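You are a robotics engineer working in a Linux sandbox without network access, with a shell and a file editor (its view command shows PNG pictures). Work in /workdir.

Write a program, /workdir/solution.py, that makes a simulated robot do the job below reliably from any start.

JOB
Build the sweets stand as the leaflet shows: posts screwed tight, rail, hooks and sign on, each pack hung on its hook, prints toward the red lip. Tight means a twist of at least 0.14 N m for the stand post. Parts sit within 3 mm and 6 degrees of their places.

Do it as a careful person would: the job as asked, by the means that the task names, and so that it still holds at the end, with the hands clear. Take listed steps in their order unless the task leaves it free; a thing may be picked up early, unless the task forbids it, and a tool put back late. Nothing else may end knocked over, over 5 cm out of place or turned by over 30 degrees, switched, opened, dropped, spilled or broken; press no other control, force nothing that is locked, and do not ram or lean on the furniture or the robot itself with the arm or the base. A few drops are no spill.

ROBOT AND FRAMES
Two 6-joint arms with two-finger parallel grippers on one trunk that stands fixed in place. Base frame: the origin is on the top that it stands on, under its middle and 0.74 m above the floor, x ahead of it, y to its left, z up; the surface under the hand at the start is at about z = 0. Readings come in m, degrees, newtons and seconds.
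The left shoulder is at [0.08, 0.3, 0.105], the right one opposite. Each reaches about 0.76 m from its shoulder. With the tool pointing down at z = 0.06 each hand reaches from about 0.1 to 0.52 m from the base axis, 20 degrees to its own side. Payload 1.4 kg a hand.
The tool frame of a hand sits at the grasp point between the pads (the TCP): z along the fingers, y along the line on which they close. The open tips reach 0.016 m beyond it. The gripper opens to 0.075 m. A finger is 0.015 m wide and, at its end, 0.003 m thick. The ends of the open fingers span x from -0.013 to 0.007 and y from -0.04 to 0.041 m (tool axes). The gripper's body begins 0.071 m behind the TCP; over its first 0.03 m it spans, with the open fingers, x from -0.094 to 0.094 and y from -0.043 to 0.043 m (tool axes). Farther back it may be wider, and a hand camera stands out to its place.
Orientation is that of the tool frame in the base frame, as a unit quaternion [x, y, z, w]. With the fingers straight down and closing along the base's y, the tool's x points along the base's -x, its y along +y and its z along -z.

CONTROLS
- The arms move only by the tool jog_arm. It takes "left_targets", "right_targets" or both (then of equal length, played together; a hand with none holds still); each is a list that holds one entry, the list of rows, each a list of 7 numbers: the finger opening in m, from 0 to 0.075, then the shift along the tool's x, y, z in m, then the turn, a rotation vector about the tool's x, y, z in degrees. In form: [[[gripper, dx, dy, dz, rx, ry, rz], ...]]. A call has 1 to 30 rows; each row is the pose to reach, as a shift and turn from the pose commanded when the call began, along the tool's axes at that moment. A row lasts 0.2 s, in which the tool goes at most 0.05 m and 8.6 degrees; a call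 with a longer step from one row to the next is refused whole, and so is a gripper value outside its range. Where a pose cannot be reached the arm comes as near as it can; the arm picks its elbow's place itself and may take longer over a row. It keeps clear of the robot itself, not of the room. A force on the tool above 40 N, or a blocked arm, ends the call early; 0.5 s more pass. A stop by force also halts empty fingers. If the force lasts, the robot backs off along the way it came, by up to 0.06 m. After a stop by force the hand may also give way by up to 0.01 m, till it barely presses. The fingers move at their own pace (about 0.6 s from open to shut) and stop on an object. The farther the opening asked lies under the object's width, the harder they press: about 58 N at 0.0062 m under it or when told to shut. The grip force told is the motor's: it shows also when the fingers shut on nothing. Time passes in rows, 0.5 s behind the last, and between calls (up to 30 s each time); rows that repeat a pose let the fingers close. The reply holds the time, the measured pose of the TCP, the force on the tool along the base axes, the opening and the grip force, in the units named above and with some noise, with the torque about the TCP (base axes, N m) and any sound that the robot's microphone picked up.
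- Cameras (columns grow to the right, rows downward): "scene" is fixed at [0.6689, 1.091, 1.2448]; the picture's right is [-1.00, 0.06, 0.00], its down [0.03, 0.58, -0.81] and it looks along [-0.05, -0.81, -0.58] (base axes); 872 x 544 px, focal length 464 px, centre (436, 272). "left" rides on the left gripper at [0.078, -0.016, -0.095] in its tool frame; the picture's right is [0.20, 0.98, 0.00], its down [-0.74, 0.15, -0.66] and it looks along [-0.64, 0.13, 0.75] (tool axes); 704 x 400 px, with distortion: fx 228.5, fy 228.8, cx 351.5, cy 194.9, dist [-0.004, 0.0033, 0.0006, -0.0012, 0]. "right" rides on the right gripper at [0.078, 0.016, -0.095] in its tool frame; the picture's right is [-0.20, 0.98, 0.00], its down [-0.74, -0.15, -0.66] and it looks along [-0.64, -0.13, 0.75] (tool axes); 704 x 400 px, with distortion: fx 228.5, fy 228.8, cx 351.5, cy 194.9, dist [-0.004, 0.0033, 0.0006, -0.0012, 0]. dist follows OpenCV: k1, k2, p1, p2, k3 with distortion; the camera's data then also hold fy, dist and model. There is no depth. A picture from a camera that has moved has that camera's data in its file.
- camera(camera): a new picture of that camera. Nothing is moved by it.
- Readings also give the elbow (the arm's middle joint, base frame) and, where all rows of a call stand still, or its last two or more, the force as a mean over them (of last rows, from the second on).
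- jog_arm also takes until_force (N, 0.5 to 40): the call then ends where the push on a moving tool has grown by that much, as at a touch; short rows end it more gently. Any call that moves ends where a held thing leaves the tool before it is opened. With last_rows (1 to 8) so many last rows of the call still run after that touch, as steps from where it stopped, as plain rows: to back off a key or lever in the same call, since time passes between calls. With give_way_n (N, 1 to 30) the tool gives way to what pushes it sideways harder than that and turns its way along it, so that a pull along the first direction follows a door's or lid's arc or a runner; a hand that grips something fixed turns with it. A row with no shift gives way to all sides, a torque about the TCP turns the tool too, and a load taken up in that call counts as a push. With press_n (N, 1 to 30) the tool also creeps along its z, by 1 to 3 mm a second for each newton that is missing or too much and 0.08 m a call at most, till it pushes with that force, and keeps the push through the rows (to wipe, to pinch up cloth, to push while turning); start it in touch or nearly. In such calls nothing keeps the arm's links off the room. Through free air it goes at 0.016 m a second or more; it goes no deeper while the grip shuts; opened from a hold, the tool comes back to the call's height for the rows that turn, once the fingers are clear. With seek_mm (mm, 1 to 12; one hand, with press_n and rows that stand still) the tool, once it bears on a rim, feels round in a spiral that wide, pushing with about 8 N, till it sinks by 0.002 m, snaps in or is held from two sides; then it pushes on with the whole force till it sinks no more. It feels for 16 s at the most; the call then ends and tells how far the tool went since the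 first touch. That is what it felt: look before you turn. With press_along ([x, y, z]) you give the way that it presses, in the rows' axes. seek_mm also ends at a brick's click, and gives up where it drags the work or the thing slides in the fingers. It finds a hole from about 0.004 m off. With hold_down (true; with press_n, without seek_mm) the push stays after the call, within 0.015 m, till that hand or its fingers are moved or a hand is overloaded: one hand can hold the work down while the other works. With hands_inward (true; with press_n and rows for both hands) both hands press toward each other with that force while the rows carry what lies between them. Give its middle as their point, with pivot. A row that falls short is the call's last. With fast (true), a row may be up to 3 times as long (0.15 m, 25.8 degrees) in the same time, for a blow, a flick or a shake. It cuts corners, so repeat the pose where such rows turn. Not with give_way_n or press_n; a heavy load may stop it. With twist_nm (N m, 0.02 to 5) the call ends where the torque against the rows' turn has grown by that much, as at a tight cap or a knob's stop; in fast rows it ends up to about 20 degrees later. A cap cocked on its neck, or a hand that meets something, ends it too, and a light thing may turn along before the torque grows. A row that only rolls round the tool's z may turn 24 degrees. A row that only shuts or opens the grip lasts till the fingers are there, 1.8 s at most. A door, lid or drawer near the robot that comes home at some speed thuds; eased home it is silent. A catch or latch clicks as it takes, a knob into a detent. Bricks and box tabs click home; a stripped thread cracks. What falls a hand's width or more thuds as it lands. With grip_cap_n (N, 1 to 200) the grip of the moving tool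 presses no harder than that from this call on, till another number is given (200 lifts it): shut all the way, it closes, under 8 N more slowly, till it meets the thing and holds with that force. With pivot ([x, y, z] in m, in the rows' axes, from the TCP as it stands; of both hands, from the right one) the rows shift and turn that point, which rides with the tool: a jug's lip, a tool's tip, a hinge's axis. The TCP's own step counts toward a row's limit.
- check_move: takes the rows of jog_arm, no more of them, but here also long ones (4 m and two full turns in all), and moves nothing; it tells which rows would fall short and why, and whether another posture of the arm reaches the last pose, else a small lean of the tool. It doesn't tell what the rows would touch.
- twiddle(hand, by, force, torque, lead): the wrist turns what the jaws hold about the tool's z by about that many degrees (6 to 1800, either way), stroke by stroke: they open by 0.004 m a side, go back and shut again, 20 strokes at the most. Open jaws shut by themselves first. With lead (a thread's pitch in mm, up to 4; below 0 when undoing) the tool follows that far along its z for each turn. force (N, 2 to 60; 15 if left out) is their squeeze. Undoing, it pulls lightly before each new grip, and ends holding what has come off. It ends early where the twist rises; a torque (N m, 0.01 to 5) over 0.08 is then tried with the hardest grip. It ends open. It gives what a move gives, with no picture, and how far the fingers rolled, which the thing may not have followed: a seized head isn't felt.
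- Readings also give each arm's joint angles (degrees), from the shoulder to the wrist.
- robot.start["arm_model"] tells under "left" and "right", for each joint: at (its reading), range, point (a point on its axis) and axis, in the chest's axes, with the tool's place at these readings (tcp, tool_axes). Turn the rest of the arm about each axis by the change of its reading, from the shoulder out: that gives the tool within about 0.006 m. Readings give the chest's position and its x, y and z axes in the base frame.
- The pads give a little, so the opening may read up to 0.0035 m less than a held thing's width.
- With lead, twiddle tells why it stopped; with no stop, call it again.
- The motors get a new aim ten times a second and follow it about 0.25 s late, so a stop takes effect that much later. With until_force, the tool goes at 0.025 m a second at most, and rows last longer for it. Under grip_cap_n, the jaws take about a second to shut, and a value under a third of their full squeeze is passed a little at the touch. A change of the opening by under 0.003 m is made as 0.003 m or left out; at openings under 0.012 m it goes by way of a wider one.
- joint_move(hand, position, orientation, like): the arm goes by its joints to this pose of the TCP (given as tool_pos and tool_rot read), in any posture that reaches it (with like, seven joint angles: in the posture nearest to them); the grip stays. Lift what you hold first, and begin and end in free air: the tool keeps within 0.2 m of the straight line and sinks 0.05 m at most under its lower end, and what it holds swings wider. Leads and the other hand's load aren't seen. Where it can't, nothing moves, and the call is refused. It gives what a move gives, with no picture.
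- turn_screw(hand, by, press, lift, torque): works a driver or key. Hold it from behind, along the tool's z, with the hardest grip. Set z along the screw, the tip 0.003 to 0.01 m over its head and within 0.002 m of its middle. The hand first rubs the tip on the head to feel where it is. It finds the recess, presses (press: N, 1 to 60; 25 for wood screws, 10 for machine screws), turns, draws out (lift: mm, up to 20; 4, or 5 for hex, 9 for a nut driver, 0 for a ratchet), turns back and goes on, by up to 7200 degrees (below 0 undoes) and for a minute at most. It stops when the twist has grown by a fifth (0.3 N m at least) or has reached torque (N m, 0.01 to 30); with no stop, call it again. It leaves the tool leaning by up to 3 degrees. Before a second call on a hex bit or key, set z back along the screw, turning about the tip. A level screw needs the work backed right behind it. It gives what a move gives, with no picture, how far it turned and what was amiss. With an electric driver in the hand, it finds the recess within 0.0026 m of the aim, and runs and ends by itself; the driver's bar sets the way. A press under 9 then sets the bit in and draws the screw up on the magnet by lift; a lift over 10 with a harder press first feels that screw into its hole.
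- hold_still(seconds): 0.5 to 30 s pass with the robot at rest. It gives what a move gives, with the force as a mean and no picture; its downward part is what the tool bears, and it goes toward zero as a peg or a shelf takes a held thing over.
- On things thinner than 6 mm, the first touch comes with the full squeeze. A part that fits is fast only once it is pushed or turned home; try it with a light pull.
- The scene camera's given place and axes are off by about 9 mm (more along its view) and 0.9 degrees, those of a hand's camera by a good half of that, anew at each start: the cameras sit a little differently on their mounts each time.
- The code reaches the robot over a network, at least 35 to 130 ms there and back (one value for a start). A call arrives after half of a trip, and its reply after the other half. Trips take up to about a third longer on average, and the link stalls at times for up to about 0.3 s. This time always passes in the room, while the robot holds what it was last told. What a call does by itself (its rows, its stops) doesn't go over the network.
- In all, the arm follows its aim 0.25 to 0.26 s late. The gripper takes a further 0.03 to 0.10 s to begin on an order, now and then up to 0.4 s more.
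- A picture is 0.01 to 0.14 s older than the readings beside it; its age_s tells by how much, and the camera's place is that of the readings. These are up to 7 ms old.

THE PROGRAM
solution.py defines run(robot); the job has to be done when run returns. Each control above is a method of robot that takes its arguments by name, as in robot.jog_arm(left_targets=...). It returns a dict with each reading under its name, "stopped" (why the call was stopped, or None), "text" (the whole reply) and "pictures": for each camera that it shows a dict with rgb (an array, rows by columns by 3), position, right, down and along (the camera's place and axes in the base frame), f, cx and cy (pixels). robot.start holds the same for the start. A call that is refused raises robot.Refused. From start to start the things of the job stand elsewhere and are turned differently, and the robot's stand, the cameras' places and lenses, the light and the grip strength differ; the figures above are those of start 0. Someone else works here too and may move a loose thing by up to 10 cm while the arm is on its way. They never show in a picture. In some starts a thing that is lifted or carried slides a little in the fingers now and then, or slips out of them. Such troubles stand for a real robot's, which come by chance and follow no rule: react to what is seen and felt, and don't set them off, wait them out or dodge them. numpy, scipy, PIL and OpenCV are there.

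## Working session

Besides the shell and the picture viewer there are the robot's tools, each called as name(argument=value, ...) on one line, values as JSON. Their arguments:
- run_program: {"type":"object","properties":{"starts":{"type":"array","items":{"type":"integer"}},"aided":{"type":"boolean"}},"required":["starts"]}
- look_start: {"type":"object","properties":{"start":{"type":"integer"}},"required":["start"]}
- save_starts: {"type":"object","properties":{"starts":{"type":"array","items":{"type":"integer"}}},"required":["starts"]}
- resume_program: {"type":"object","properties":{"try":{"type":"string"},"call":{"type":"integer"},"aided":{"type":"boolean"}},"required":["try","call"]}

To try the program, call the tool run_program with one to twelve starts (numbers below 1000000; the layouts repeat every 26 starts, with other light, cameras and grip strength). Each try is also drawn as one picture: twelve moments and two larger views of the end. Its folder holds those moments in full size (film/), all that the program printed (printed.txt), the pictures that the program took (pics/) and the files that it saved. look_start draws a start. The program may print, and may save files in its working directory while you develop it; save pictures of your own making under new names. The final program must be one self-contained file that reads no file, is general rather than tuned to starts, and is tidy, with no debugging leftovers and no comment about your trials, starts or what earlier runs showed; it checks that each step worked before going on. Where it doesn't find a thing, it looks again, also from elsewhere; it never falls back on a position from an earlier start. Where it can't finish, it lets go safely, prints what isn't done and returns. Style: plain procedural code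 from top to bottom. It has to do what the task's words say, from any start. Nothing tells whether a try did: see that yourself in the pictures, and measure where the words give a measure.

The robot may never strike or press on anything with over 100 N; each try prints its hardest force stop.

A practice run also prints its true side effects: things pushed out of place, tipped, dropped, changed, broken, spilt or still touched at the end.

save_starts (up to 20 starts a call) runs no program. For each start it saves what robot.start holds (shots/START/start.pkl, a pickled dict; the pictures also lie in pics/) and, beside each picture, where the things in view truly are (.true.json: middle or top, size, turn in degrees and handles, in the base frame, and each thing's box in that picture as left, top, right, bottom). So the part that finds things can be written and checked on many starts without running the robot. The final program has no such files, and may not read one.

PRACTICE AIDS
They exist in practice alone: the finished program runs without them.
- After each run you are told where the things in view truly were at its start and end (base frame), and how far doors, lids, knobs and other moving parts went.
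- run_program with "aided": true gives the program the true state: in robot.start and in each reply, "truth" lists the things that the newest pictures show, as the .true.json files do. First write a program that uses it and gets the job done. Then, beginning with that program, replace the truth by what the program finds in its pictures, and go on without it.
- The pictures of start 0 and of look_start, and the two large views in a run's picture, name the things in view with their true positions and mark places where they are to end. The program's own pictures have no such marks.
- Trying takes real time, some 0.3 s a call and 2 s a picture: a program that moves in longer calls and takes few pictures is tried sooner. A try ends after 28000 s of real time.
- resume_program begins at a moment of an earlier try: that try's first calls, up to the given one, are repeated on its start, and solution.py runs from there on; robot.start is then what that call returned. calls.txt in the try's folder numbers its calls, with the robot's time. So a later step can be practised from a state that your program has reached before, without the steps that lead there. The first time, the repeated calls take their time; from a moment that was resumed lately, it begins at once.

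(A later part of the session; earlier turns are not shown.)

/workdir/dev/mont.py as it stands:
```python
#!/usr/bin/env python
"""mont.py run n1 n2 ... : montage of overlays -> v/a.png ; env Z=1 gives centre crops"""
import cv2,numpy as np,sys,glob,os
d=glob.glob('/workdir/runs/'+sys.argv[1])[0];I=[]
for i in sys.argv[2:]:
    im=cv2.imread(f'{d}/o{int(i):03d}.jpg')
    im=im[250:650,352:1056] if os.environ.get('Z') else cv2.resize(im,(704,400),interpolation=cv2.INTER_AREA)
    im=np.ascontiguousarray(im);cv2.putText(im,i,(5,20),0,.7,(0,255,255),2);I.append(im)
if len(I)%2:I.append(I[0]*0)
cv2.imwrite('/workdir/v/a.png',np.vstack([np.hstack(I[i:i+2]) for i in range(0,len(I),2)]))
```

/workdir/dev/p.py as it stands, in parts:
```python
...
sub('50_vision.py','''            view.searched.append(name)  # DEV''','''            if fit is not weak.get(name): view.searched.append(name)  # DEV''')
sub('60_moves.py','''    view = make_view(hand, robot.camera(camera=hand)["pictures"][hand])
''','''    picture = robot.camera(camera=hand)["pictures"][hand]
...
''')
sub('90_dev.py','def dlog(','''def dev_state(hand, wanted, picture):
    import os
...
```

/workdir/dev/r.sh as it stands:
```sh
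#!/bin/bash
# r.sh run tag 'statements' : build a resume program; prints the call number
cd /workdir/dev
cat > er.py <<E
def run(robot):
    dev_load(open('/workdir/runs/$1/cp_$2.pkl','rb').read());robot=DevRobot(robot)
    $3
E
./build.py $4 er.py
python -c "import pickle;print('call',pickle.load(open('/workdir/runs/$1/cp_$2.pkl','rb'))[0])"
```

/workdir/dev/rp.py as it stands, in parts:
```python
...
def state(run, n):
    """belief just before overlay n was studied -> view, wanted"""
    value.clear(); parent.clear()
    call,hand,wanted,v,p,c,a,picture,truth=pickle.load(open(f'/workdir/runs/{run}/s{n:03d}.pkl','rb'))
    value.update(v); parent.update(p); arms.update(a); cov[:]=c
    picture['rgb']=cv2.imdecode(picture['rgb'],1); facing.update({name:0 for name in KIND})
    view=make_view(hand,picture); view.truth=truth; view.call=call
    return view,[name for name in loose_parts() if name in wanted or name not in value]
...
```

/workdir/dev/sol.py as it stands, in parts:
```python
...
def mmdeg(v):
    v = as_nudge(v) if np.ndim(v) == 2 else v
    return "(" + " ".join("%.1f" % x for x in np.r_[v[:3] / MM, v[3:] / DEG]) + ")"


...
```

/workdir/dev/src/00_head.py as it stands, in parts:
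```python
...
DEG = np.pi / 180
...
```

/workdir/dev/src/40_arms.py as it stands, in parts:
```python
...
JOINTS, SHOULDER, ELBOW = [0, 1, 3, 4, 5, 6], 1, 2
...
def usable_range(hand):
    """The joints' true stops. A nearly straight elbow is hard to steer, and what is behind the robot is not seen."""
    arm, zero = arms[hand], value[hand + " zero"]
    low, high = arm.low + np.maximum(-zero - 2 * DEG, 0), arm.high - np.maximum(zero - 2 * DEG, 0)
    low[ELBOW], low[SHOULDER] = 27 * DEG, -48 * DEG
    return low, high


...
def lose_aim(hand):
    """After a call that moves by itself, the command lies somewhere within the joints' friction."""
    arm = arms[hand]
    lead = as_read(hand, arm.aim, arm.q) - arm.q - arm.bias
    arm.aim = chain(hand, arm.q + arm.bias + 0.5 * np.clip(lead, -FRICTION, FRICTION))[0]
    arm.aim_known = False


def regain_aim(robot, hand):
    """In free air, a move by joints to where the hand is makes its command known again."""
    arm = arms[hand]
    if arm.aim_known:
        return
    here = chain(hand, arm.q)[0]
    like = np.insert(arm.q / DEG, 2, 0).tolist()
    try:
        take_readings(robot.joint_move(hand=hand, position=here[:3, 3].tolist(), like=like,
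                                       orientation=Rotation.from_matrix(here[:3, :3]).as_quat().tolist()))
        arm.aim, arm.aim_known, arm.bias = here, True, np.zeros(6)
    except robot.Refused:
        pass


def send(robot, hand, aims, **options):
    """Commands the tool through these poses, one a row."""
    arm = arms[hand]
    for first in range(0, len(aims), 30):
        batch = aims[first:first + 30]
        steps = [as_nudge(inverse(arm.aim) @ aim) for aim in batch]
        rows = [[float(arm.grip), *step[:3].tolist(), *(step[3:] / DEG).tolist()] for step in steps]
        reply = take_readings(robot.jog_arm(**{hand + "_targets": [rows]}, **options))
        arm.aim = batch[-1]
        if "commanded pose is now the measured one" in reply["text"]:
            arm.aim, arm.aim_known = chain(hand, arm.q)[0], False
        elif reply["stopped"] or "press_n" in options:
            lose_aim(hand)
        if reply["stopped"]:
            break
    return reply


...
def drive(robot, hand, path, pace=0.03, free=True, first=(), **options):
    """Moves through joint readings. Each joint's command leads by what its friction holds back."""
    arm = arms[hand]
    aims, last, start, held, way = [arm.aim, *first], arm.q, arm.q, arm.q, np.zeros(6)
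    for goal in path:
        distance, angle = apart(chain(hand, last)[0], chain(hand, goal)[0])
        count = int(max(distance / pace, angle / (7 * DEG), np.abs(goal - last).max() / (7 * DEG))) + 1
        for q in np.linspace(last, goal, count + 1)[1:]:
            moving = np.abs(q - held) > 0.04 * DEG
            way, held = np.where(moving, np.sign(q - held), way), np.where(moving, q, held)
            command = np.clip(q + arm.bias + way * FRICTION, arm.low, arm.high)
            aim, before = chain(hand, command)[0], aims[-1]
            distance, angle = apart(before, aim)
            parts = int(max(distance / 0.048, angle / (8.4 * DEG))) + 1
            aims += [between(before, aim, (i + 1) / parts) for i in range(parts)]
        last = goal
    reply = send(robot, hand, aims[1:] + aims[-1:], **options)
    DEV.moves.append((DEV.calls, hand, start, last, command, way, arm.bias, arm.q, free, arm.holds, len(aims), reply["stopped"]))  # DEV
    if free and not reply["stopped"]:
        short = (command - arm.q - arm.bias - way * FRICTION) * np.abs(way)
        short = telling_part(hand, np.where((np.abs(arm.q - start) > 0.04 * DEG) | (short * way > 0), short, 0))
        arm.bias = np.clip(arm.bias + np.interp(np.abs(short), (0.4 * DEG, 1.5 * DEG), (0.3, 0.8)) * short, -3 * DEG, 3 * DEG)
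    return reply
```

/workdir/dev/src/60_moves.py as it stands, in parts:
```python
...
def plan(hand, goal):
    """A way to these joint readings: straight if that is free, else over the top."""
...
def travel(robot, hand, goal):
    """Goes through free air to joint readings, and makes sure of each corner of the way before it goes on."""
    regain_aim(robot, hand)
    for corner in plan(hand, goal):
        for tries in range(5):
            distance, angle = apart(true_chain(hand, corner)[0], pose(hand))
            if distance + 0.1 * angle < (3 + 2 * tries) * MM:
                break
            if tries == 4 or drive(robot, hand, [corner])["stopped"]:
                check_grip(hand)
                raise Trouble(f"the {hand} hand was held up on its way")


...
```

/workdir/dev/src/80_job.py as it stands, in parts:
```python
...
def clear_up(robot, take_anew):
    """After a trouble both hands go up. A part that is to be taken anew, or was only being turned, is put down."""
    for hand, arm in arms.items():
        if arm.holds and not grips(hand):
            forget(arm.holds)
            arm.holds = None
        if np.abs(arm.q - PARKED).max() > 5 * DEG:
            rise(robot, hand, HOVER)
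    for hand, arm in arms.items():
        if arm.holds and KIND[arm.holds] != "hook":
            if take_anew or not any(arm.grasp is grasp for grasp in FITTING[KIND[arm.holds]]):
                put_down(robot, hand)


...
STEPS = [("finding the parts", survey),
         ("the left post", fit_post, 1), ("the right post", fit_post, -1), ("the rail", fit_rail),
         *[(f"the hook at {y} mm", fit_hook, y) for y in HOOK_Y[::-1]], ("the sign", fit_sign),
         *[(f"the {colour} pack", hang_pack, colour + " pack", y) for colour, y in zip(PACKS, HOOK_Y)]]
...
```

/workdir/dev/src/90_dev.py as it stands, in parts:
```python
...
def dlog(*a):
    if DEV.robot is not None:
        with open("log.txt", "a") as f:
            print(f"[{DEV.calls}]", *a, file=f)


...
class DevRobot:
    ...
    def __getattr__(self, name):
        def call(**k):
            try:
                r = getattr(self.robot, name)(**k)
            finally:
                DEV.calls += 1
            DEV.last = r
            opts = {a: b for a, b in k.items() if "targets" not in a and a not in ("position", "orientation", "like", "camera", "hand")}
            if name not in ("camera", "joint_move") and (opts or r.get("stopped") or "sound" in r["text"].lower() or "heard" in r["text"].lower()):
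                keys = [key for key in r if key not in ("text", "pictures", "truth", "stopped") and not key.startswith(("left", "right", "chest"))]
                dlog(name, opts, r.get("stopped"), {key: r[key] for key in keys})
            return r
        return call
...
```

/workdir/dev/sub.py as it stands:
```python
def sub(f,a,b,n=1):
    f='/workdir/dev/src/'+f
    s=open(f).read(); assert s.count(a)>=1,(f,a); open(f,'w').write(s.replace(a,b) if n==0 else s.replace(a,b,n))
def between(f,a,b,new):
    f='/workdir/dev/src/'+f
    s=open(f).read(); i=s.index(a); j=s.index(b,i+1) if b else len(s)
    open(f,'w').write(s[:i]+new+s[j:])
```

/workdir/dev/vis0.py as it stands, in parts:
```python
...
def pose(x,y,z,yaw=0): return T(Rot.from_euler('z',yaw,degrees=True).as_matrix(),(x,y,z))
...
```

```bash
cd /workdir/dev; python -c "
import pickle,numpy as np
np.set_printoptions(precision=1,suppress=True,linewidth=200)
m=pickle.load(open('../runs/041_start26/moves.pkl','rb'))
D=180/np.pi
for x in m:
    if 486<x[0]<518: print(x[0],x[1][0],'goal',x[3]*D,'got',x[7]*D,'bias',x[6]*D,x[10],x[11])
"; sed -n '490,515p' ../runs/041_start26/calls.txt | cut -c1-260
```

```text
488 l goal [30.  42.1 73.  65.5 56.9 94.2] got [30.  42.3 73.4 65.4 57.  94.3] bias [ 0.  -0.3  0.1 -0.1  0.1 -0.2] 5 None
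490 l goal [29.3 43.2 28.2 86.8 55.3 97.9] got [29.4 44.  28.3 86.8 55.6 98.2] bias [-0.  -0.3  0.  -0.1  0.1 -0.2] 8 None
491 l goal [29.3 43.2 28.2 86.8 55.3 97.9] got [29.1 43.6 26.7 87.5 55.4 98. ] bias [-0.  -0.7 -0.  -0.1  0.1 -0.3] 2 None
492 l goal [ 76.6 -45.8 109.5  86.8 134.   62.4] got [ 75.1 -46.5 109.4  85.4 132.1  60.1] bias [ 0.  -0.7  0.1  0.2  0.  -0.3] 15 None
493 l goal [ 92.4 -41.6 147.5  79.6 145.6  98.9] got [ 91.7 -41.8 147.1  79.7 144.8  97.8] bias [ 0.  -0.6  0.2  0.3  0.2 -0.2] 7 None
495 l goal [ 86.  -44.4 150.1  71.7 141.   88.9] got [ 86.  -45.  149.9  72.1 140.9  89. ] bias [ 0.1 -0.6  0.3  0.1  0.5 -0.1] 3 None
497 l goal [ 87.  -43.2 151.5  70.9 141.7  90.9] got [ 86.6 -44.6 150.6  71.7 140.9  89.9] bias [ 0.1 -0.4  0.4 -0.   0.5 -0.1] 2 None
498 l goal [ 87.  -43.2 151.5  70.8 141.7  91. ] got [ 86.6 -44.6 150.6  71.7 140.9  89.9] bias [ 0.1  0.1  0.9 -0.6  0.8 -0.1] 2 None
499 l goal [ 87.  -43.2 151.5  70.8 141.7  91. ] got [ 86.6 -44.6 150.6  71.7 140.9  89.9] bias [ 0.2  0.6  1.4 -1.3  1.   0. ] 2 None
500 l goal [ 87.1 -43.  152.8  69.4 141.7  91.1] got [ 86.6 -44.6 150.6  71.8 140.9  90. ] bias [ 0.2  1.1  1.8 -1.9  1.2  0.1] 5 None
502 l goal [ 85.9 -43.6 136.   84.4 140.9  88.9] got [ 82.8 -44.  133.6  83.2 139.5  84. ] bias [ 0.2  1.1  1.8 -1.9  1.2  0.1] 15 None
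505 l goal [ 79.9 -43.5 124.3  86.8 137.3  77.8] got [ 77.2 -42.8 122.9  85.5 135.7  75. ] bias [ 0.9  1.   3.  -2.   1.2  1.4] 3 None
506 l goal [ 79.9 -43.5 124.3  86.8 137.3  77.8] got [ 77.6 -44.2 122.9  85.3 135.5  74.7] bias [ 1.7  0.5  3.  -1.9  1.4  1.7] 2 None
507 l goal [ 79.9 -43.5 124.3  86.8 137.3  77.8] got [ 78.3 -43.4 122.9  85.7 136.   75.4] bias [ 2.   0.6  3.  -1.8  1.7  2. ] 2 None
508 l goal [ 26.6 -36.3 114.8  86.8  72.9 -56.5] got [ 38.3 -36.1 115.9  88.   89.7 -19.5] bias [ 2.1  0.5  3.  -1.7  1.9  2.3] 20 None
509 l goal [ 26.6 -36.3 114.8  86.8  72.9 -56.5] got [ 42.1 -35.5 115.9  87.9  92.2 -11. ] bias [ 2.4  0.5  2.6 -3.  -3.  -3. ] 9 None
510 l goal [ 26.6 -36.3 114.8  86.8  72.9 -56.5] got [ 42.5 -35.  115.9  87.9  92.7  -8.8] bias [ 2.1  0.3  2.2 -3.  -3.  -3. ] 11 None
511 l goal [ 26.6 -36.3 114.8  86.8  72.9 -56.5] got [ 43.1 -34.5 115.9  87.9  93.2  -6.5] bias [ 1.7 -0.3  1.8 -3.  -3.  -3. ] 11 None
514 l goal [ 41.7 -41.1 112.2  86.8  92.2  -8.2] got [ 44.6 -34.  116.   87.7  94.8  -1.7] bias [ 1.1 -1.2  1.4 -3.  -3.  -3. ] 9 None
515 l goal [ 41.7 -41.1 112.2  86.8  92.2  -8.2] got [ 46.1 -35.2 113.5  87.8  96.3  -0.2] bias [ 0.8 -3.  -1.8 -3.  -3.  -3. ] 5 None
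516 l goal [ 41.7 -41.1 112.2  86.8  92.2  -8.2] got [ 46.  -34.9 112.2  87.7  96.9   0.2] bias [-0.1 -3.  -3.  -3.  -3.  -3. ] 5 None
490 822.0 s jog_arm
491 823.0 s jog_arm
492 826.6 s jog_arm
493 828.6 s jog_arm
494 828.7 s camera
495 830.1 s jog_arm
496 830.2 s camera
497 831.2 s jog_arm
498 832.2 s jog_arm
499 833.2 s jog_arm
500 834.4 s jog_arm
501 835.6 s jog_arm
502 839.2 s jog_arm
503 839.2 s camera
504 844.5 s jog_arm
505 847.1 s jog_arm
506 848.1 s jog_arm
507 849.1 s jog_arm
508 852.5 s jog_arm
509 853.5 s jog_arm
510 854.2 s jog_arm
511 855.0 s jog_arm
512 855.1 s camera
513 855.2 s camera
514 856.0 s jog_arm
515 857.6 s jog_arm
```

```bash
cd /workdir/dev; cat > /tmp/e3.py <<'E'
import sys; sys.path.insert(0,'/workdir/dev')
from sub import *
sub('90_dev.py','''            if name not in ("camera", "joint_move") and (opts or r.get("stopped") or "sound" in r["text"].lower() or "heard" in r["text"].lower()):
                keys = [key for key in r if key not in ("text", "pictures", "truth", "stopped") and not key.startswith(("left", "right", "chest"))]
                dlog(name, opts, r.get("stopped"), {key: r[key] for key in keys})
''','''            extra = [line[:200] for line in r["text"].splitlines() if not line.startswith(("time:", "left_", "right_", "chest", "head pan"))]
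            if name != "camera" and (opts or extra):
                dlog(name, opts, extra)
''')
E
python /tmp/e3.py; ./r.sh 041_start26 trouble513 'print(robot.start["text"]); print(arms["left"].aim_known, mmdeg(arms["left"].aim), mmdeg(chain("left",arms["left"].q)[0])); r=send(robot,"left",[arms["left"].aim]*3); print(r["text"]); print(robot.check_move(left_targets=[[[0.02,0,0,-0.001,0,0,0]]])["text"])'
```

```text
1862 lines
call 513
```

resume_program(try="041_start26", call=500, aided=true)

```text
start 26: the program ran to its end; ended at 836 s after 2 calls; force stops 0; side effects: stand pack purple is still touched; picture: runs/042_start26/film.png
truly, at the start (base frame, m): hook rail middle [0.325, -0.034, 0.016], turned 89.0 degrees; header sign middle [0.4, -0.034, 0.037], turned 91.0 degrees; display hook middle [0.362, 0.211, 0.028], turned 90.0 degrees; haw flakes pack middle [0.27, -0.279, 0.056], turned 94.0 degrees; display hook middle [0.362, 0.266, 0.028], turned 90.0 degrees; mint drops pack middle [0.355, -0.369, 0.056], turned 87.0 degrees; ginger candy pack middle [0.27, -0.369, 0.056], turned 92.0 degrees; plum candy pack middle [0.355, -0.279, 0.056], turned 85.0 degrees; stand post middle [0.17, -0.279, 0.072], turned 91.0 degrees; stand post middle [0.17, 0.211, 0.072], turned 90.0 degrees; hook block middle [0.293, 0.238, 0.017], turned 90.0 degrees; spice box middle [0.355, 0.517, 0.035], turned 87.0 degrees; sesame paste jar middle [0.235, 0.52, 0.033], turned 94.0 degrees; sweets stand board middle [0.285, -0.034, 0.004], turned 90.0 degrees; stand foot middle [0.225, -0.034, 0.019], turned 90.0 degrees; tea box middle [0.365, 0.62, 0.038], turned 96.0 degrees
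truly, at the end (base frame, m): hook rail middle [0.198, -0.035, 0.122], turned 90.0 degrees; header sign middle [0.197, -0.035, 0.159], turned 90.0 degrees; display hook middle [0.226, 0.082, 0.132], turned 90.0 degrees; haw flakes pack middle [0.27, -0.279, 0.056], turned 94.0 degrees; display hook middle [0.226, -0.075, 0.132], turned 90.0 degrees; mint drops pack middle [0.355, -0.369, 0.056], turned 87.0 degrees; ginger candy pack middle [0.27, -0.369, 0.056], turned 92.0 degrees; display hook middle [0.225, -0.153, 0.132], turned 88.0 degrees; plum candy pack middle [0.177, 0.205, 0.065], turned 91.0 degrees; stand post middle [0.198, -0.2, 0.082], turned 86.0 degrees; stand post middle [0.198, 0.13, 0.082], turned 93.0 degrees; hook block middle [0.292, 0.238, 0.017], turned 90.0 degrees; stand foot middle [0.224, -0.035, 0.019], turned 90.0 degrees; sweets stand board middle [0.285, -0.034, 0.004], turned 90.0 degrees; sesame paste jar middle [0.235, 0.52, 0.033], turned 94.0 degrees; sweets stand leaflet middle [-0.17, 0.185, 0.145], turned 91.0 degrees
time: 834.4
left_tool_pos: [0.1668, 0.2113, 0.0701]
left_tool_rot: [-0.035, 0.902, -0.005, 0.43]
left_force: [-0.8, -0.6, 0.7]
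left_wrist_torque: [0.05, 0.0, 0.02]
left_width: 0.049
left_finger_force: 12.8
left_joint angles: [86.7, -44.6, 0.0, 150.6, 71.9, 140.9, 90.3]
left_elbow: [0.0509, 0.465, 0.293]
left hand out of reach, approached as far as the arm can: row 3 (row 3: the arm would meet the robot's body; short by 0.005 m and 1.0 degrees)
right_tool_pos: [0.379, -0.2939, 0.1907]
right_tool_rot: [0.003, 0.988, 0.001, 0.154]
right_force: [2.5, 0.0, 2.5]
right_wrist_torque: [-0.02, 0.04, -0.01]
right_width: 0.0697
right_finger_force: 0.1
right_joint angles: [1.0, 5.3, 0.0, 83.5, 73.5, 90.2, 1.3]
right_elbow: [0.1039, -0.299, 0.3681]
left joints allow a turn about the tool's z of: [0.0, -10.0]
chest position: [0.0, -0.0, 0.1049]
chest axes: [[1.0, 0.0, 0.0], [0.0, 1.0, 0.0], [0.0, 0.0, 1.0]]
True (173.6 214.2 181.7 111.8 109.9 -20.5) (146.6 238.3 174.5 70.4 153.5 -0.5)
time: 835.6
left_tool_pos: [0.1668, 0.2113, 0.0701]
left_tool_rot: [-0.035, 0.902, -0.005, 0.43]
left_force: [0.1, 0.5, 1.4]
left_mean force: [0.25, 0.13, 0.56]
left_wrist_torque: [0.02, -0.05, -0.01]
left_width: 0.049
left_finger_force: 13.3
left_joint angles: [86.7, -44.6, 0.0, 150.6, 71.9, 140.9, 90.3]
left_elbow: [0.0509, 0.465, 0.293]
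right_tool_pos: [0.379, -0.2939, 0.1907]
right_tool_rot: [0.003, 0.988, 0.001, 0.154]
right_force: [2.8, 0.1, 1.0]
right_mean force: [2.63, -0.62, 1.79]
right_wrist_torque: [-0.05, 0.02, 0.01]
right_width: 0.0697
right_finger_force: 0.2
right_joint angles: [1.0, 5.3, 0.0, 83.5, 73.5, 90.2, 1.3]
right_elbow: [0.1039, -0.299, 0.3681]
left joints allow a turn about the tool's z of: [0.0, -10.0]
chest position: [0.0, -0.0, 0.1049]
chest axes: [[1.0, 0.0, 0.0], [0.0, 1.0, 0.0], [0.0, 0.0, 1.0]]
every row is in reach
```

```bash
cd /workdir/dev; cat > /tmp/e4.py <<'E'
import sys; sys.path.insert(0,'/workdir/dev')
from sub import *
sub('40_arms.py','''    """The joints' true stops. A nearly straight elbow is hard to steer, and what is behind the robot is not seen."""''',
'''    """The joints' true stops. Besides, the elbow is neither stretched nor folded, and the upper arm not far back."""''')
sub('40_arms.py','    low[ELBOW], low[SHOULDER] = 27 * DEG, -48 * DEG\n','    low[ELBOW], high[ELBOW], low[SHOULDER] = 27 * DEG, 143 * DEG, -48 * DEG\n')
sub('40_arms.py','''        elif reply["stopped"] or "press_n" in options:''','''        elif fell_short(reply) or "press_n" in options:''')
sub('40_arms.py','''def send(''','''def fell_short(reply):
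    return bool(reply["stopped"]) or "out of reach" in reply["text"]


def send(''')
sub('40_arms.py','''    if free and not reply["stopped"]:''','''    if free and not fell_short(reply):''')
sub('60_moves.py','''    regain_aim(robot, hand)
    for corner in plan(hand, goal):
        for tries in range(5):
''','''    for corner in plan(hand, goal):
        for tries in range(5):
            regain_aim(robot, hand)
''')
sub('80_job.py','''            arm.holds = None
        if np.abs''','''            arm.holds = None
        lose_aim(hand)
        if np.abs''')
E
python /tmp/e4.py
./r.sh 040_start26 trouble430 'facing.update({n:0 for n in KIND}); clear_up(robot, False); build(robot, STEPS[9:])'
```

```text
1867 lines
call 430
```

resume_program(try="040_start26", call=430, aided=true)

```text
start 26: the program ran to its end; ended at 1318 s after 258 calls; force stops 0; side effects: none; picture: runs/043_start26/film.png
truly, at the start (base frame, m): hook rail middle [0.325, -0.034, 0.016], turned 89.0 degrees; header sign middle [0.4, -0.034, 0.037], turned 91.0 degrees; display hook middle [0.362, 0.211, 0.028], turned 90.0 degrees; haw flakes pack middle [0.27, -0.279, 0.056], turned 94.0 degrees; display hook middle [0.362, 0.266, 0.028], turned 90.0 degrees; mint drops pack middle [0.355, -0.369, 0.056], turned 87.0 degrees; ginger candy pack middle [0.27, -0.369, 0.056], turned 92.0 degrees; plum candy pack middle [0.355, -0.279, 0.056], turned 85.0 degrees; stand post middle [0.17, -0.279, 0.072], turned 91.0 degrees; stand post middle [0.17, 0.211, 0.072], turned 90.0 degrees; hook block middle [0.293, 0.238, 0.017], turned 90.0 degrees; spice box middle [0.355, 0.517, 0.035], turned 87.0 degrees; sesame paste jar middle [0.235, 0.52, 0.033],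 turned 94.0 degrees; sweets stand board middle [0.285, -0.034, 0.004], turned 90.0 degrees; stand foot middle [0.225, -0.034, 0.019], turned 90.0 degrees; tea box middle [0.365, 0.62, 0.038], turned 96.0 degrees
truly, at the end (base frame, m): hook rail middle [0.198, -0.035, 0.122], turned 90.0 degrees; header sign middle [0.197, -0.035, 0.159], turned 90.0 degrees; haw flakes pack middle [0.27, -0.279, 0.056], turned 94.0 degrees; mint drops pack middle [0.356, -0.35, 0.056], turned 86.0 degrees; ginger candy pack middle [0.238, 0.003, 0.101], turned 90.0 degrees; display hook middle [0.225, -0.153, 0.132], turned 88.0 degrees; plum candy pack middle [0.237, 0.082, 0.101], turned 89.0 degrees; stand post middle [0.198, -0.2, 0.082], turned 86.0 degrees; hook block middle [0.292, 0.238, 0.017], turned 90.0 degrees; spice box middle [0.355, 0.517, 0.035], turned 87.0 degrees; sesame paste jar middle [0.235, 0.52, 0.033], turned 94.0 degrees; sweets stand board middle [0.285, -0.034, 0.004], turned 90.0 degrees; stand foot middle [0.224, -0.035, 0.019], turned 90.0 degrees; tea box middle [0.365, 0.62, 0.038], turned 96.0 degrees; chilli paste jar middle [0.245, 0.62, 0.037], turned 86.0 degrees; bag tray middle [0.145, -0.625, 0.022], turned 90.0 degrees
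Trouble: the green pack has slipped out of the fingers
Trouble: no hand can bring the green pack to its place
Trouble: no hand can bring the green pack to its place
Trouble: no hand can bring the green pack to its place
Trouble: no hand can bring the green pack to its place
Trouble: no hand can bring the green pack to its place
Trouble: no hand can bring the green pack to its place
Not done: the green pack, the red pack
```

```bash
cd /workdir; grep -v " off \| ease \|label" runs/043_start26/log.txt | cut -c1-210 | awk 'NR<=45 || /\[6[0-9][0-9]\]/' | head -100
```

```text
[431] jog_arm {} ["right joints allow a turn about the tool's z of: [50.0, -40.0]"]
[432] CHECKPOINT step9
[433] jog_arm {} ["right joints allow a turn about the tool's z of: [170.0, -70.0]"]
[434] o96 r fot:0.94/4 ral:0.97/0 sin:0.94/5 po2:0.91/0 ho1:0.97/1 ho2:0.93/0 ho3:0.90/0 ho4:1.00/0 |
[435] jog_arm {} ["right joints allow a turn about the tool's z of: [220.0, -20.0]"]
[436] o97 r fot:1.00/3 ral:1.00/0 sin:0.89/0 po1:1.00/0 ho1:0.86/1 ho4:0.86/0 red:0.73/0 |
[437] jog_arm {} ["right joints allow a turn about the tool's z of: [80.0, -170.0]"]
[438] jog_arm {} ["right joints allow a turn about the tool's z of: [80.0, -170.0]"]
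[439] o98 r fot:1.00/1 ral:0.66/1 sin:0.91/4 yel:0.90/0 red:0.93/0 po1:0.96/1 po2:0.97/0 ho1:1.00/0 ho2:0.92/0 ho3:0.96/0 ho4:1.00/1 *pur:0.94/0 gre:0.76/0 |
[440] jog_arm {} ["right joints allow a turn about the tool's z of: [200.0, -50.0]"]
[441] jog_arm {} ["right joints allow a turn about the tool's z of: [200.0, -50.0]"]
[442] o99 r fot:0.97/1 ral:1.00/0 sin:0.96/1 pur:1.00/1 red:1.00/0 po1:0.96/0 po2:0.88/0 ho1:0.98/0 ho2:1.00/0 ho3:0.95/1 ho4:0.88/0 |
[443] jog_arm {} ["right joints allow a turn about the tool's z of: [220.0, -30.0]"]
[444] o100 r ral:0.92/3 sin:1.00/1 pur:0.89/5 gre:0.92/1 red:0.98/0 po1:1.00/0 ho1:0.98/0 ho4:1.00/0 fot:0.67/2 yel:0.83/1 |
[444] STOP 0.16466041644610022 0.863135667426913 0.8639961874690336 right (-13.0 0.0 49.2 0.0 90.0 0.0) (390.0 -117.0 18.0 69.3 69.3 -69.3)
[445] jog_arm {} ["right joints allow a turn about the tool's z of: [220.0, -30.0]"]
[446] jog_arm {} ["right joints allow a turn about the tool's z of: [90.0, -150.0]"]
[447] jog_arm {} ["right joints allow a turn about the tool's z of: [90.0, -150.0]"]
[448] o101 r pur:0.95/0 yel:1.00/2 gre:0.97/1 |
[449] jog_arm {} ["right joints allow a turn about the tool's z of: [90.0, -150.0]"]
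[450] o102 r pur:0.93/0 yel:1.00/0 gre:0.97/3 |
[451] jog_arm {} ["right joints allow a turn about the tool's z of: [90.0, -150.0]"]
[452] o103 r pur:0.94/2 yel:1.00/0 gre:0.98/4 |
[453] jog_arm {} ["right joints allow a turn about the tool's z of: [90.0, -150.0]"]
[454] jog_arm {} ["right joints allow a turn about the tool's z of: [90.0, -150.0]"]
[455] jog_arm {} ["right joints allow a turn about the tool's z of: [90.0, -150.0]"]
[456] jog_arm {'grip_cap_n': 10} ["right joints allow a turn about the tool's z of: [90.0, -150.0]"]
[456] width 0.0488
[457] jog_arm {} ["right joints allow a turn about the tool's z of: [90.0, -150.0]"]
[458] o104 r pur:0.91/0 yel:1.00/4 gre:0.98/1 |
[458] inhand purple pack (49.1 0.3 12.6 0.3 -90.2 0.4) [('plum cand', [0.426, -0.3, 0.046], 63.0, 90)]
[459] jog_arm {} ["right joints allow a turn about the tool's z of: [10.0, -230.0]"]
[460] o105 r fot:0.90/5 pur:0.82/0 gre:0.70/1 red:1.00/0 po1:1.00/0 |
[461] jog_arm {} ["right joints allow a turn about the tool's z of: [10.0, -230.0]"]
[462] o106 r fot:0.94/2 pur:0.68/0 gre:0.89/1 po1:1.00/1 |
[463] jog_arm {} ["right joints allow a turn about the tool's z of: [10.0, -230.0]"]
[464] jog_arm {} ["right joints allow a turn about the tool's z of: [10.0, -230.0]"]
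[464] PUT (0.8 -0.4 0.6 0.1 -0.1 -0.1) [-0.7  0.7  1.9]
[465] jog_arm {} ["right joints allow a turn about the tool's z of: [10.0, -230.0]"]
[466] jog_arm {} ["right joints allow a turn about the tool's z of: [10.0, -230.0]"]
[467] o107 r fot:0.97/1 pur:0.90/0 gre:0.62/1 po1:0.98/3 |
[467] STOP 0.42186756559433053 0.7389518833360008 0.7238435020699951 right (-10.6 0.0 55.6 0.0 120.0 0.0) (390.0 60.0 8.0 0.0 0.0 90.0)
[468] jog_arm {} ["right joints allow a turn about the tool's z of: [10.0, -230.0]"]
[469] jog_arm {} ["right joints allow a turn about the tool's z of: [10.0, -230.0]"]
[470] jog_arm {} ["right joints allow a turn about the tool's z of: [20.0, -220.0]"]
[600] TROUBLE no hand can bring the green pack to its place [('hook rail', [0.198, -0.035, 0.122], 90.0, 0), ('header si', [0.197, -0.035, 0.159], 90.0, 0), ('haw flake', [0.27, -0.279, 0.056], 94.0, 0), ('disp
[600] CHECKPOINT trouble600
[601] jog_arm {} ["right joints allow a turn about the tool's z of: [110.0, -150.0]"]
[603] jog_arm {} ["right joints allow a turn about the tool's z of: [110.0, -150.0]"]
[604] jog_arm {} ["right joints allow a turn about the tool's z of: [170.0, -70.0]"]
[605] o144 r | fot:0.25/5 ral:0.00/0 sin:0.09/1 pur:0.00/0 yel:0.00/0 po2:0.00/0
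[606] jog_arm {} ["right joints allow a turn about the tool's z of: [220.0, -20.0]"]
[607] o145 r red:1.00/0 | fot:0.46/0 ral:0.00/0 sin:0.00/0 po2:0.00/0
[608] jog_arm {} ["right joints allow a turn about the tool's z of: [80.0, -170.0]"]
[609] o146 r *gre:0.85/1 | fot:0.19/11 ral:0.00/0 sin:0.12/0 yel:0.03/1 red:0.37/0 po1:0.08/2
[610] jog_arm {} ["right joints allow a turn about the tool's z of: [200.0, -50.0]"]
[611] o147 r red:1.00/1 | fot:0.20/8 ral:0.00/0 sin:0.05/0 pur:0.00/0 yel:0.23/23 po2:0.02/0
[612] jog_arm {} ["right joints allow a turn about the tool's z of: [220.0, -30.0]"]
[613] o148 r gre:0.88/2 ho1:0.56/0 *red:0.90/0 | fot:0.48/0 ral:0.00/0 sin:0.01/0 po1:0.00/0
[614] jog_arm {} ["right joints allow a turn about the tool's z of: [110.0, -150.0]"]
[615] o149 r gre:0.85/2 *red:0.92/0 | fot:0.22/12 ral:0.05/0 sin:0.19/6 pur:0.00/0 yel:0.00/0 po1:0.02/0 po2:0.03/0
[617] TROUBLE no hand can bring the green pack to its place [('hook rail', [0.198, -0.035, 0.122], 90.0, 0), ('header si', [0.197, -0.035, 0.159], 90.0, 0), ('haw flake', [0.27, -0.279, 0.056], 94.0, 0), ('disp
[617] CHECKPOINT trouble617
[618] jog_arm {} ["right joints allow a turn about the tool's z of: [110.0, -150.0]"]
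[620] jog_arm {} ["right joints allow a turn about the tool's z of: [110.0, -150.0]"]
[621] jog_arm {} ["right joints allow a turn about the tool's z of: [170.0, -70.0]"]
[622] o150 r | fot:0.24/3 ral:0.00/0 sin:0.06/1 pur:0.00/0 yel:0.00/0 po2:0.00/0
[623] jog_arm {} ["right joints allow a turn about the tool's z of: [220.0, -20.0]"]
[624] o151 r red:1.00/0 | fot:0.43/0 ral:0.00/0 sin:0.00/0 po2:0.00/0
[625] jog_arm {} ["right joints allow a turn about the tool's z of: [80.0, -170.0]"]
[626] o152 r *gre:0.83/1 | fot:0.07/9 ral:0.00/0 sin:0.07/0 yel:0.02/0 red:0.37/0 po1:0.02/0
[627] jog_arm {} ["right joints allow a turn about the tool's z of: [200.0, -50.0]"]
[628] o153 r red:1.00/2 | fot:0.21/11 ral:0.00/0 sin:0.07/0 pur:0.00/0 yel:0.13/1 po2:0.00/0
[629] jog_arm {} ["right joints allow a turn about the tool's z of: [220.0, -30.0]"]
[630] o154 r fot:0.77/0 gre:0.85/2 *red:0.95/0 | ral:0.00/0 sin:0.01/0 po1:0.00/0 ho1:0.35/0
[631] jog_arm {} ["right joints allow a turn about the tool's z of: [110.0, -150.0]"]
[632] o155 r gre:0.83/2 *red:0.96/0 | fot:0.24/14 ral:0.00/0 sin:0.14/6 pur:0.00/0 yel:0.00/0 po1:0.02/0 po2:0.06/0
[634] TROUBLE no hand can bring the green pack to its place [('hook rail', [0.198, -0.035, 0.122], 90.0, 0), ('header si', [0.197, -0.035, 0.159], 90.0, 0), ('haw flake', [0.27, -0.279, 0.056], 94.0, 0), ('disp
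[634] CHECKPOINT trouble634
[635] jog_arm {} ["right joints allow a turn about the tool's z of: [110.0, -150.0]"]
[637] jog_arm {} ["right joints allow a turn about the tool's z of: [170.0, -70.0]"]
[638] jog_arm {} ["right joints allow a turn about the tool's z of: [170.0, -70.0]"]
[639] o156 r | fot:0.26/3 ral:0.00/0 sin:0.02/0 pur:0.00/0 yel:0.00/0 po2:0.00/0
[640] jog_arm {} ["right joints allow a turn about the tool's z of: [220.0, -20.0]"]
[641] o157 r red:1.00/1 | fot:0.45/0 ral:0.00/0 sin:0.00/0 po2:0.00/0
[642] jog_arm {} ["right joints allow a turn about the tool's z of: [80.0, -170.0]"]
[643] o158 r *gre:0.78/0 | fot:0.19/10 ral:0.00/0 sin:0.12/0 yel:0.02/0 red:0.36/0 po1:0.04/0
[644] jog_arm {} ["right joints allow a turn about the tool's z of: [200.0, -50.0]"]
[645] o159 r red:1.00/1 | fot:0.20/10 ral:0.00/0 sin:0.07/0 pur:0.00/0 yel:0.00/0 po2:0.03/0
[646] jog_arm {} ["right joints allow a turn about the tool's z of: [220.0, -30.0]"]
[647] o160 r gre:0.87/1 fot:0.57/0 *red:0.94/0 | ral:0.00/0 sin:0.02/0 po1:0.00/0
[648] jog_arm {} ["right joints allow a turn about the tool's z of: [110.0, -150.0]"]
[649] o161 r gre:0.79/1 *red:0.95/0 | fot:0.18/14 ral:0.00/0 sin:0.19/4 pur:0.00/0 yel:0.00/0 po1:0.02/0 po2:0.03/0
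[651] TROUBLE no hand can bring the green pack to its place [('hook rail', [0.198, -0.035, 0.122], 90.0, 0), ('header si', [0.197, -0.035, 0.159], 90.0, 0), ('haw flake', [0.27, -0.279, 0.056], 94.0, 0), ('disp
[651] CHECKPOINT trouble651
[652] jog_arm {} ["right joints allow a turn about the tool's z of: [110.0, -150.0]"]
[654] jog_arm {} ["right joints allow a turn about the tool's z of: [170.0, -70.0]"]
[655] o162 r | fot:0.20/7 ral:0.00/0 sin:0.06/4 pur:0.00/0 yel:0.00/0 po2:0.00/0
[656] jog_arm {} ["right joints allow a turn about the tool's z of: [220.0, -20.0]"]
[657] o163 r red:1.00/1 | fot:0.26/0 ral:0.00/0 sin:0.00/0 po2:0.00/0
```

```bash
cd /workdir; sed -i 's/"chest", "head pan"))\]/"chest", "head pan")) and "joints allow" not in line]/' dev/src/90_dev.py; cat > dev/lg <<'E'
#!/bin/bash
# lg RUN from to [extra grep -v]
awk -F'[][]' -v a=$2 -v b=$3 '$2>=a && $2<=b' /workdir/runs/$1/log.txt | grep -v "joints allow\|label\|CHECKP${4:+\\|$4}" | cut -c1-${W:-190}
E
chmod +x dev/lg; dev/lg 043_start26 470 600 " off \| ease \|inhand"
```

```text
[472] o108 r fot:0.94/2 red:0.81/1 po1:1.00/1 pur:0.67/0 |
[474] o109 r fot:0.96/4 red:0.80/2 po1:1.00/0 pur:0.72/0 |
[476] o110 r fot:0.94/1 red:0.69/2 po1:0.97/2 pur:0.74/0 |
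[478] width 0.0492
[480] o111 r fot:0.91/2 pur:0.74/1 red:1.00/3 po1:1.00/1 |
[484] SLID purple pack (np.float64(0.17395579737321298), np.float64(0.5421052631578948)) 0.9258671390372852 0.9424083769633508 (2.9 0.0 -6.5 0.0 -1.1 0.6)
[484] o112 r fot:0.81/6 sin:0.72/6 pur:0.93/3 po2:0.90/1 ho2:0.83/3 |
[487] o113 r fot:0.89/1 sin:0.92/3 pur:0.92/0 po2:0.75/1 ho2:0.86/0 |
[490] PUT (0.1 -0.1 0.4 -0.1 -0.0 0.0) [-0.1 -0.6  0.1]
[493] o114 r fot:0.93/8 sin:0.88/4 pur:0.92/0 po2:0.76/1 ho2:0.80/0 |
[493] FETCH purple pack left (-0.0 22.0 90.0 122.0 122.0 -10.7) pitch 10
[500] o115 l pur:0.98/1 |
[502] o116 l pur:0.96/2 |
[504] o117 l pur:0.96/0 |
[509] width 0.0028
[511] o118 l pur:0.97/0 |
[515] SLID purple pack (np.float64(0.32388792172708264), np.float64(0.6666666666666666)) 0.9228930115978373 0.9365079365079365 (0.6 6.5 -5.5 5.0 -0.3 1.0)
[515] o119 l fot:0.97/1 ral:1.00/0 sin:1.00/6 pur:0.92/3 po1:0.92/0 po2:0.96/0 ho1:1.00/0 ho2:0.94/1 ho3:0.98/0 ho4:1.00/0 |
[517] o120 l fot:0.98/2 ral:0.87/0 sin:0.94/3 pur:0.98/0 po1:1.00/0 po2:0.93/0 ho1:0.92/0 ho2:0.96/1 ho3:0.95/1 ho4:1.00/0 |
[521] o121 l fot:0.89/3 ral:0.82/3 sin:0.93/2 pur:0.87/0 po1:0.90/3 po2:0.98/1 ho1:0.92/1 ho2:0.96/0 ho3:1.00/0 ho4:1.00/1 |
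[523] o122 l fot:0.96/2 ral:0.96/0 sin:1.00/2 pur:0.98/0 po1:0.94/0 po2:0.96/1 ho1:1.00/1 ho2:1.00/1 ho3:1.00/1 ho4:1.00/0 |
[528] o123 l fot:0.96/4 ral:0.58/1 sin:0.98/0 pur:0.95/0 po2:1.00/0 ho2:0.91/0 ho3:1.00/0 ho4:0.87/0 |
[531] o124 l fot:0.94/3 ral:0.95/0 sin:1.00/1 pur:0.61/1 red:0.76/0 po2:1.00/0 ho2:0.98/1 ho3:1.00/0 ho4:1.00/0 |
[531] SEEN purple pack (0.6 -0.1 -0.2 0.0 -1.7 0.5) +- (0.4 0.7 0.9 0.5 0.3 0.4)
[531] FETCH yellow pack right (-0.0 19.0 90.0 -122.0 122.0 10.7) pitch 10
[536] o125 r fot:0.91/0 sin:1.00/3 yel:0.91/0 gre:0.86/2 red:0.60/1 po1:1.00/0 |
[538] o126 r fot:1.00/3 sin:1.00/1 yel:0.99/1 gre:0.93/6 red:0.65/0 po1:1.00/0 |
[540] o127 r fot:0.92/0 yel:0.97/1 gre:0.99/0 red:0.64/0 po1:1.00/1 |
[544] width 0.0025
[546] o128 r fot:0.95/2 ral:0.91/0 sin:0.90/2 yel:0.97/0 gre:0.89/0 po1:0.96/0 | red:0.24/1
[550] o129 r fot:0.89/6 ral:0.94/1 sin:1.00/6 pur:0.61/2 yel:0.95/0 po2:0.95/0 ho2:0.92/1 ho3:0.85/1 |
[555] o130 r fot:0.97/8 ral:0.64/1 sin:1.00/4 pur:0.87/3 yel:0.94/0 po2:0.87/0 ho2:0.95/2 ho3:0.95/0 |
[557] o131 r fot:1.00/2 ral:0.98/0 sin:1.00/3 pur:0.78/2 yel:0.94/0 po2:0.84/0 ho2:1.00/1 ho3:0.92/0 |
[559] o132 r fot:0.96/1 ral:0.96/1 sin:1.00/2 pur:0.94/0 yel:0.92/0 po2:0.73/0 ho2:0.91/0 ho3:0.95/0 |
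[564] o133 r fot:0.92/3 ral:0.77/1 sin:0.91/2 yel:0.92/0 ho2:0.96/0 ho3:0.61/1 | pur:0.39/0
[567] o134 r fot:0.89/4 ral:1.00/0 sin:1.00/3 pur:0.58/4 yel:0.85/0 ho2:0.97/2 ho3:0.89/3 |
[567] SEEN yellow pack (1.5 0.1 -0.1 0.2 -1.0 -0.4) +- (0.5 0.6 0.9 0.3 0.4 0.5)
[567] FETCH green pack right (-0.0 19.0 90.0 -122.0 122.0 10.7) pitch 10
[572] o135 r fot:0.93/1 ral:1.00/1 sin:0.98/3 yel:0.79/0 gre:0.96/0 red:0.98/0 po1:1.00/1 ho1:0.73/1 ho4:0.91/0 |
[574] o136 r fot:0.91/5 ral:0.94/1 sin:0.97/2 yel:0.78/1 gre:0.91/0 red:0.98/0 po1:1.00/1 ho1:0.90/3 ho4:0.92/2 |
[576] o137 r fot:0.97/2 sin:0.96/1 yel:0.77/0 gre:0.88/1 red:0.97/1 po1:1.00/2 ho1:0.91/1 ho4:1.00/1 |
[578] width 0.0023
[582] TROUBLE the green pack has slipped out of the fingers [('hook rail', [0.198, -0.035, 0.122], 90.0, 0), ('header si', [0.197, -0.035, 0.159], 90.0, 0), ('display h', [0.226, 0.082, 0.13
[587] o138 r fot:1.00/3 ral:1.00/1 sin:0.94/2 yel:0.71/1 po2:0.86/0 ho1:0.85/2 ho2:0.87/0 ho3:0.88/2 ho4:0.96/0 | pur:0.40/1
[589] o139 r fot:1.00/1 ral:1.00/0 sin:0.91/1 po1:1.00/0 ho1:0.91/1 ho4:1.00/0 red:0.70/0 |
[591] o140 r fot:1.00/1 ral:0.75/0 sin:0.56/4 yel:0.88/1 red:0.94/0 po1:0.93/1 po2:0.95/0 ho1:1.00/0 ho2:0.69/0 ho3:0.77/0 ho4:1.00/0 *gre:0.90/3 | pur:0.51/1
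[594] o141 r fot:0.97/1 ral:1.00/0 sin:1.00/0 red:1.00/0 po1:0.98/0 po2:0.89/1 ho1:0.89/0 ho2:1.00/1 ho3:0.95/0 ho4:0.91/0 | yel:0.48/3
[596] o142 r ral:0.84/0 sin:1.00/1 red:0.94/2 po1:1.00/0 ho1:0.95/0 *fot:0.97/1 *gre:0.92/0 | yel:0.51/1 gre:0.17/11
[598] o143 r gre:0.79/1 *red:0.93/0 | fot:0.31/15 ral:0.03/0 sin:0.26/0 pur:0.02/0 yel:0.45/0 po1:0.13/0 po2:0.11/0
[600] TROUBLE no hand can bring the green pack to its place [('hook rail', [0.198, -0.035, 0.122], 90.0, 0), ('header si', [0.197, -0.035, 0.159], 90.0, 0), ('haw flake', [0.27, -0.279, 0.05
```

```bash
cd /workdir/dev; ./mont.py 043_start26 140 142 143 146; python - <<'E'
from rp import *
for n in (141,142,143,144,147,149,150):
    v,w=state('043_start26',n)
    print(n, {k:mmdeg(pose(k)) for k in ('foot','green pack','red pack') if k in value})
E
```

```text
141 {'foot': '(227.5 -29.1 8.0 0.0 0.0 0.3)', 'green pack': '(619.6 -350.3 8.0 0.0 -0.0 64.4)', 'red pack': '(273.6 -274.0 8.0 0.0 -0.0 -175.7)'}
142 {'foot': '(227.5 -29.1 8.0 0.0 0.0 0.3)', 'green pack': '(619.7 -350.2 8.0 0.0 -0.0 64.4)', 'red pack': '(273.7 -274.0 8.0 0.0 -0.0 -175.7)'}
143 {'foot': '(483.9 -263.6 8.0 -0.0 0.0 0.2)', 'green pack': '(359.4 -345.0 8.0 -0.0 -0.0 -3.9)', 'red pack': '(273.0 -274.1 8.0 0.0 -0.0 -175.7)'}
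144 {'foot': '(483.9 -263.6 8.0 -0.0 0.0 0.2)', 'red pack': '(273.0 -274.2 8.0 -0.0 0.0 4.4)'}
147 {'foot': '(484.0 -263.6 8.0 -0.0 0.0 0.2)', 'green pack': '(360.1 -344.5 8.0 -0.0 0.0 -3.8)', 'red pack': '(273.1 -274.3 8.0 -0.0 -0.0 4.4)'}
149 {'foot': '(483.9 -255.4 8.0 0.0 -0.0 0.2)', 'green pack': '(360.2 -345.7 8.0 -0.0 0.0 -3.8)', 'red pack': '(273.7 -275.5 8.0 -0.0 -0.0 -175.3)'}
150 {'foot': '(483.9 -255.1 8.0 0.0 -0.0 0.2)', 'red pack': '(273.4 -274.3 8.0 -0.0 0.0 4.3)'}
```

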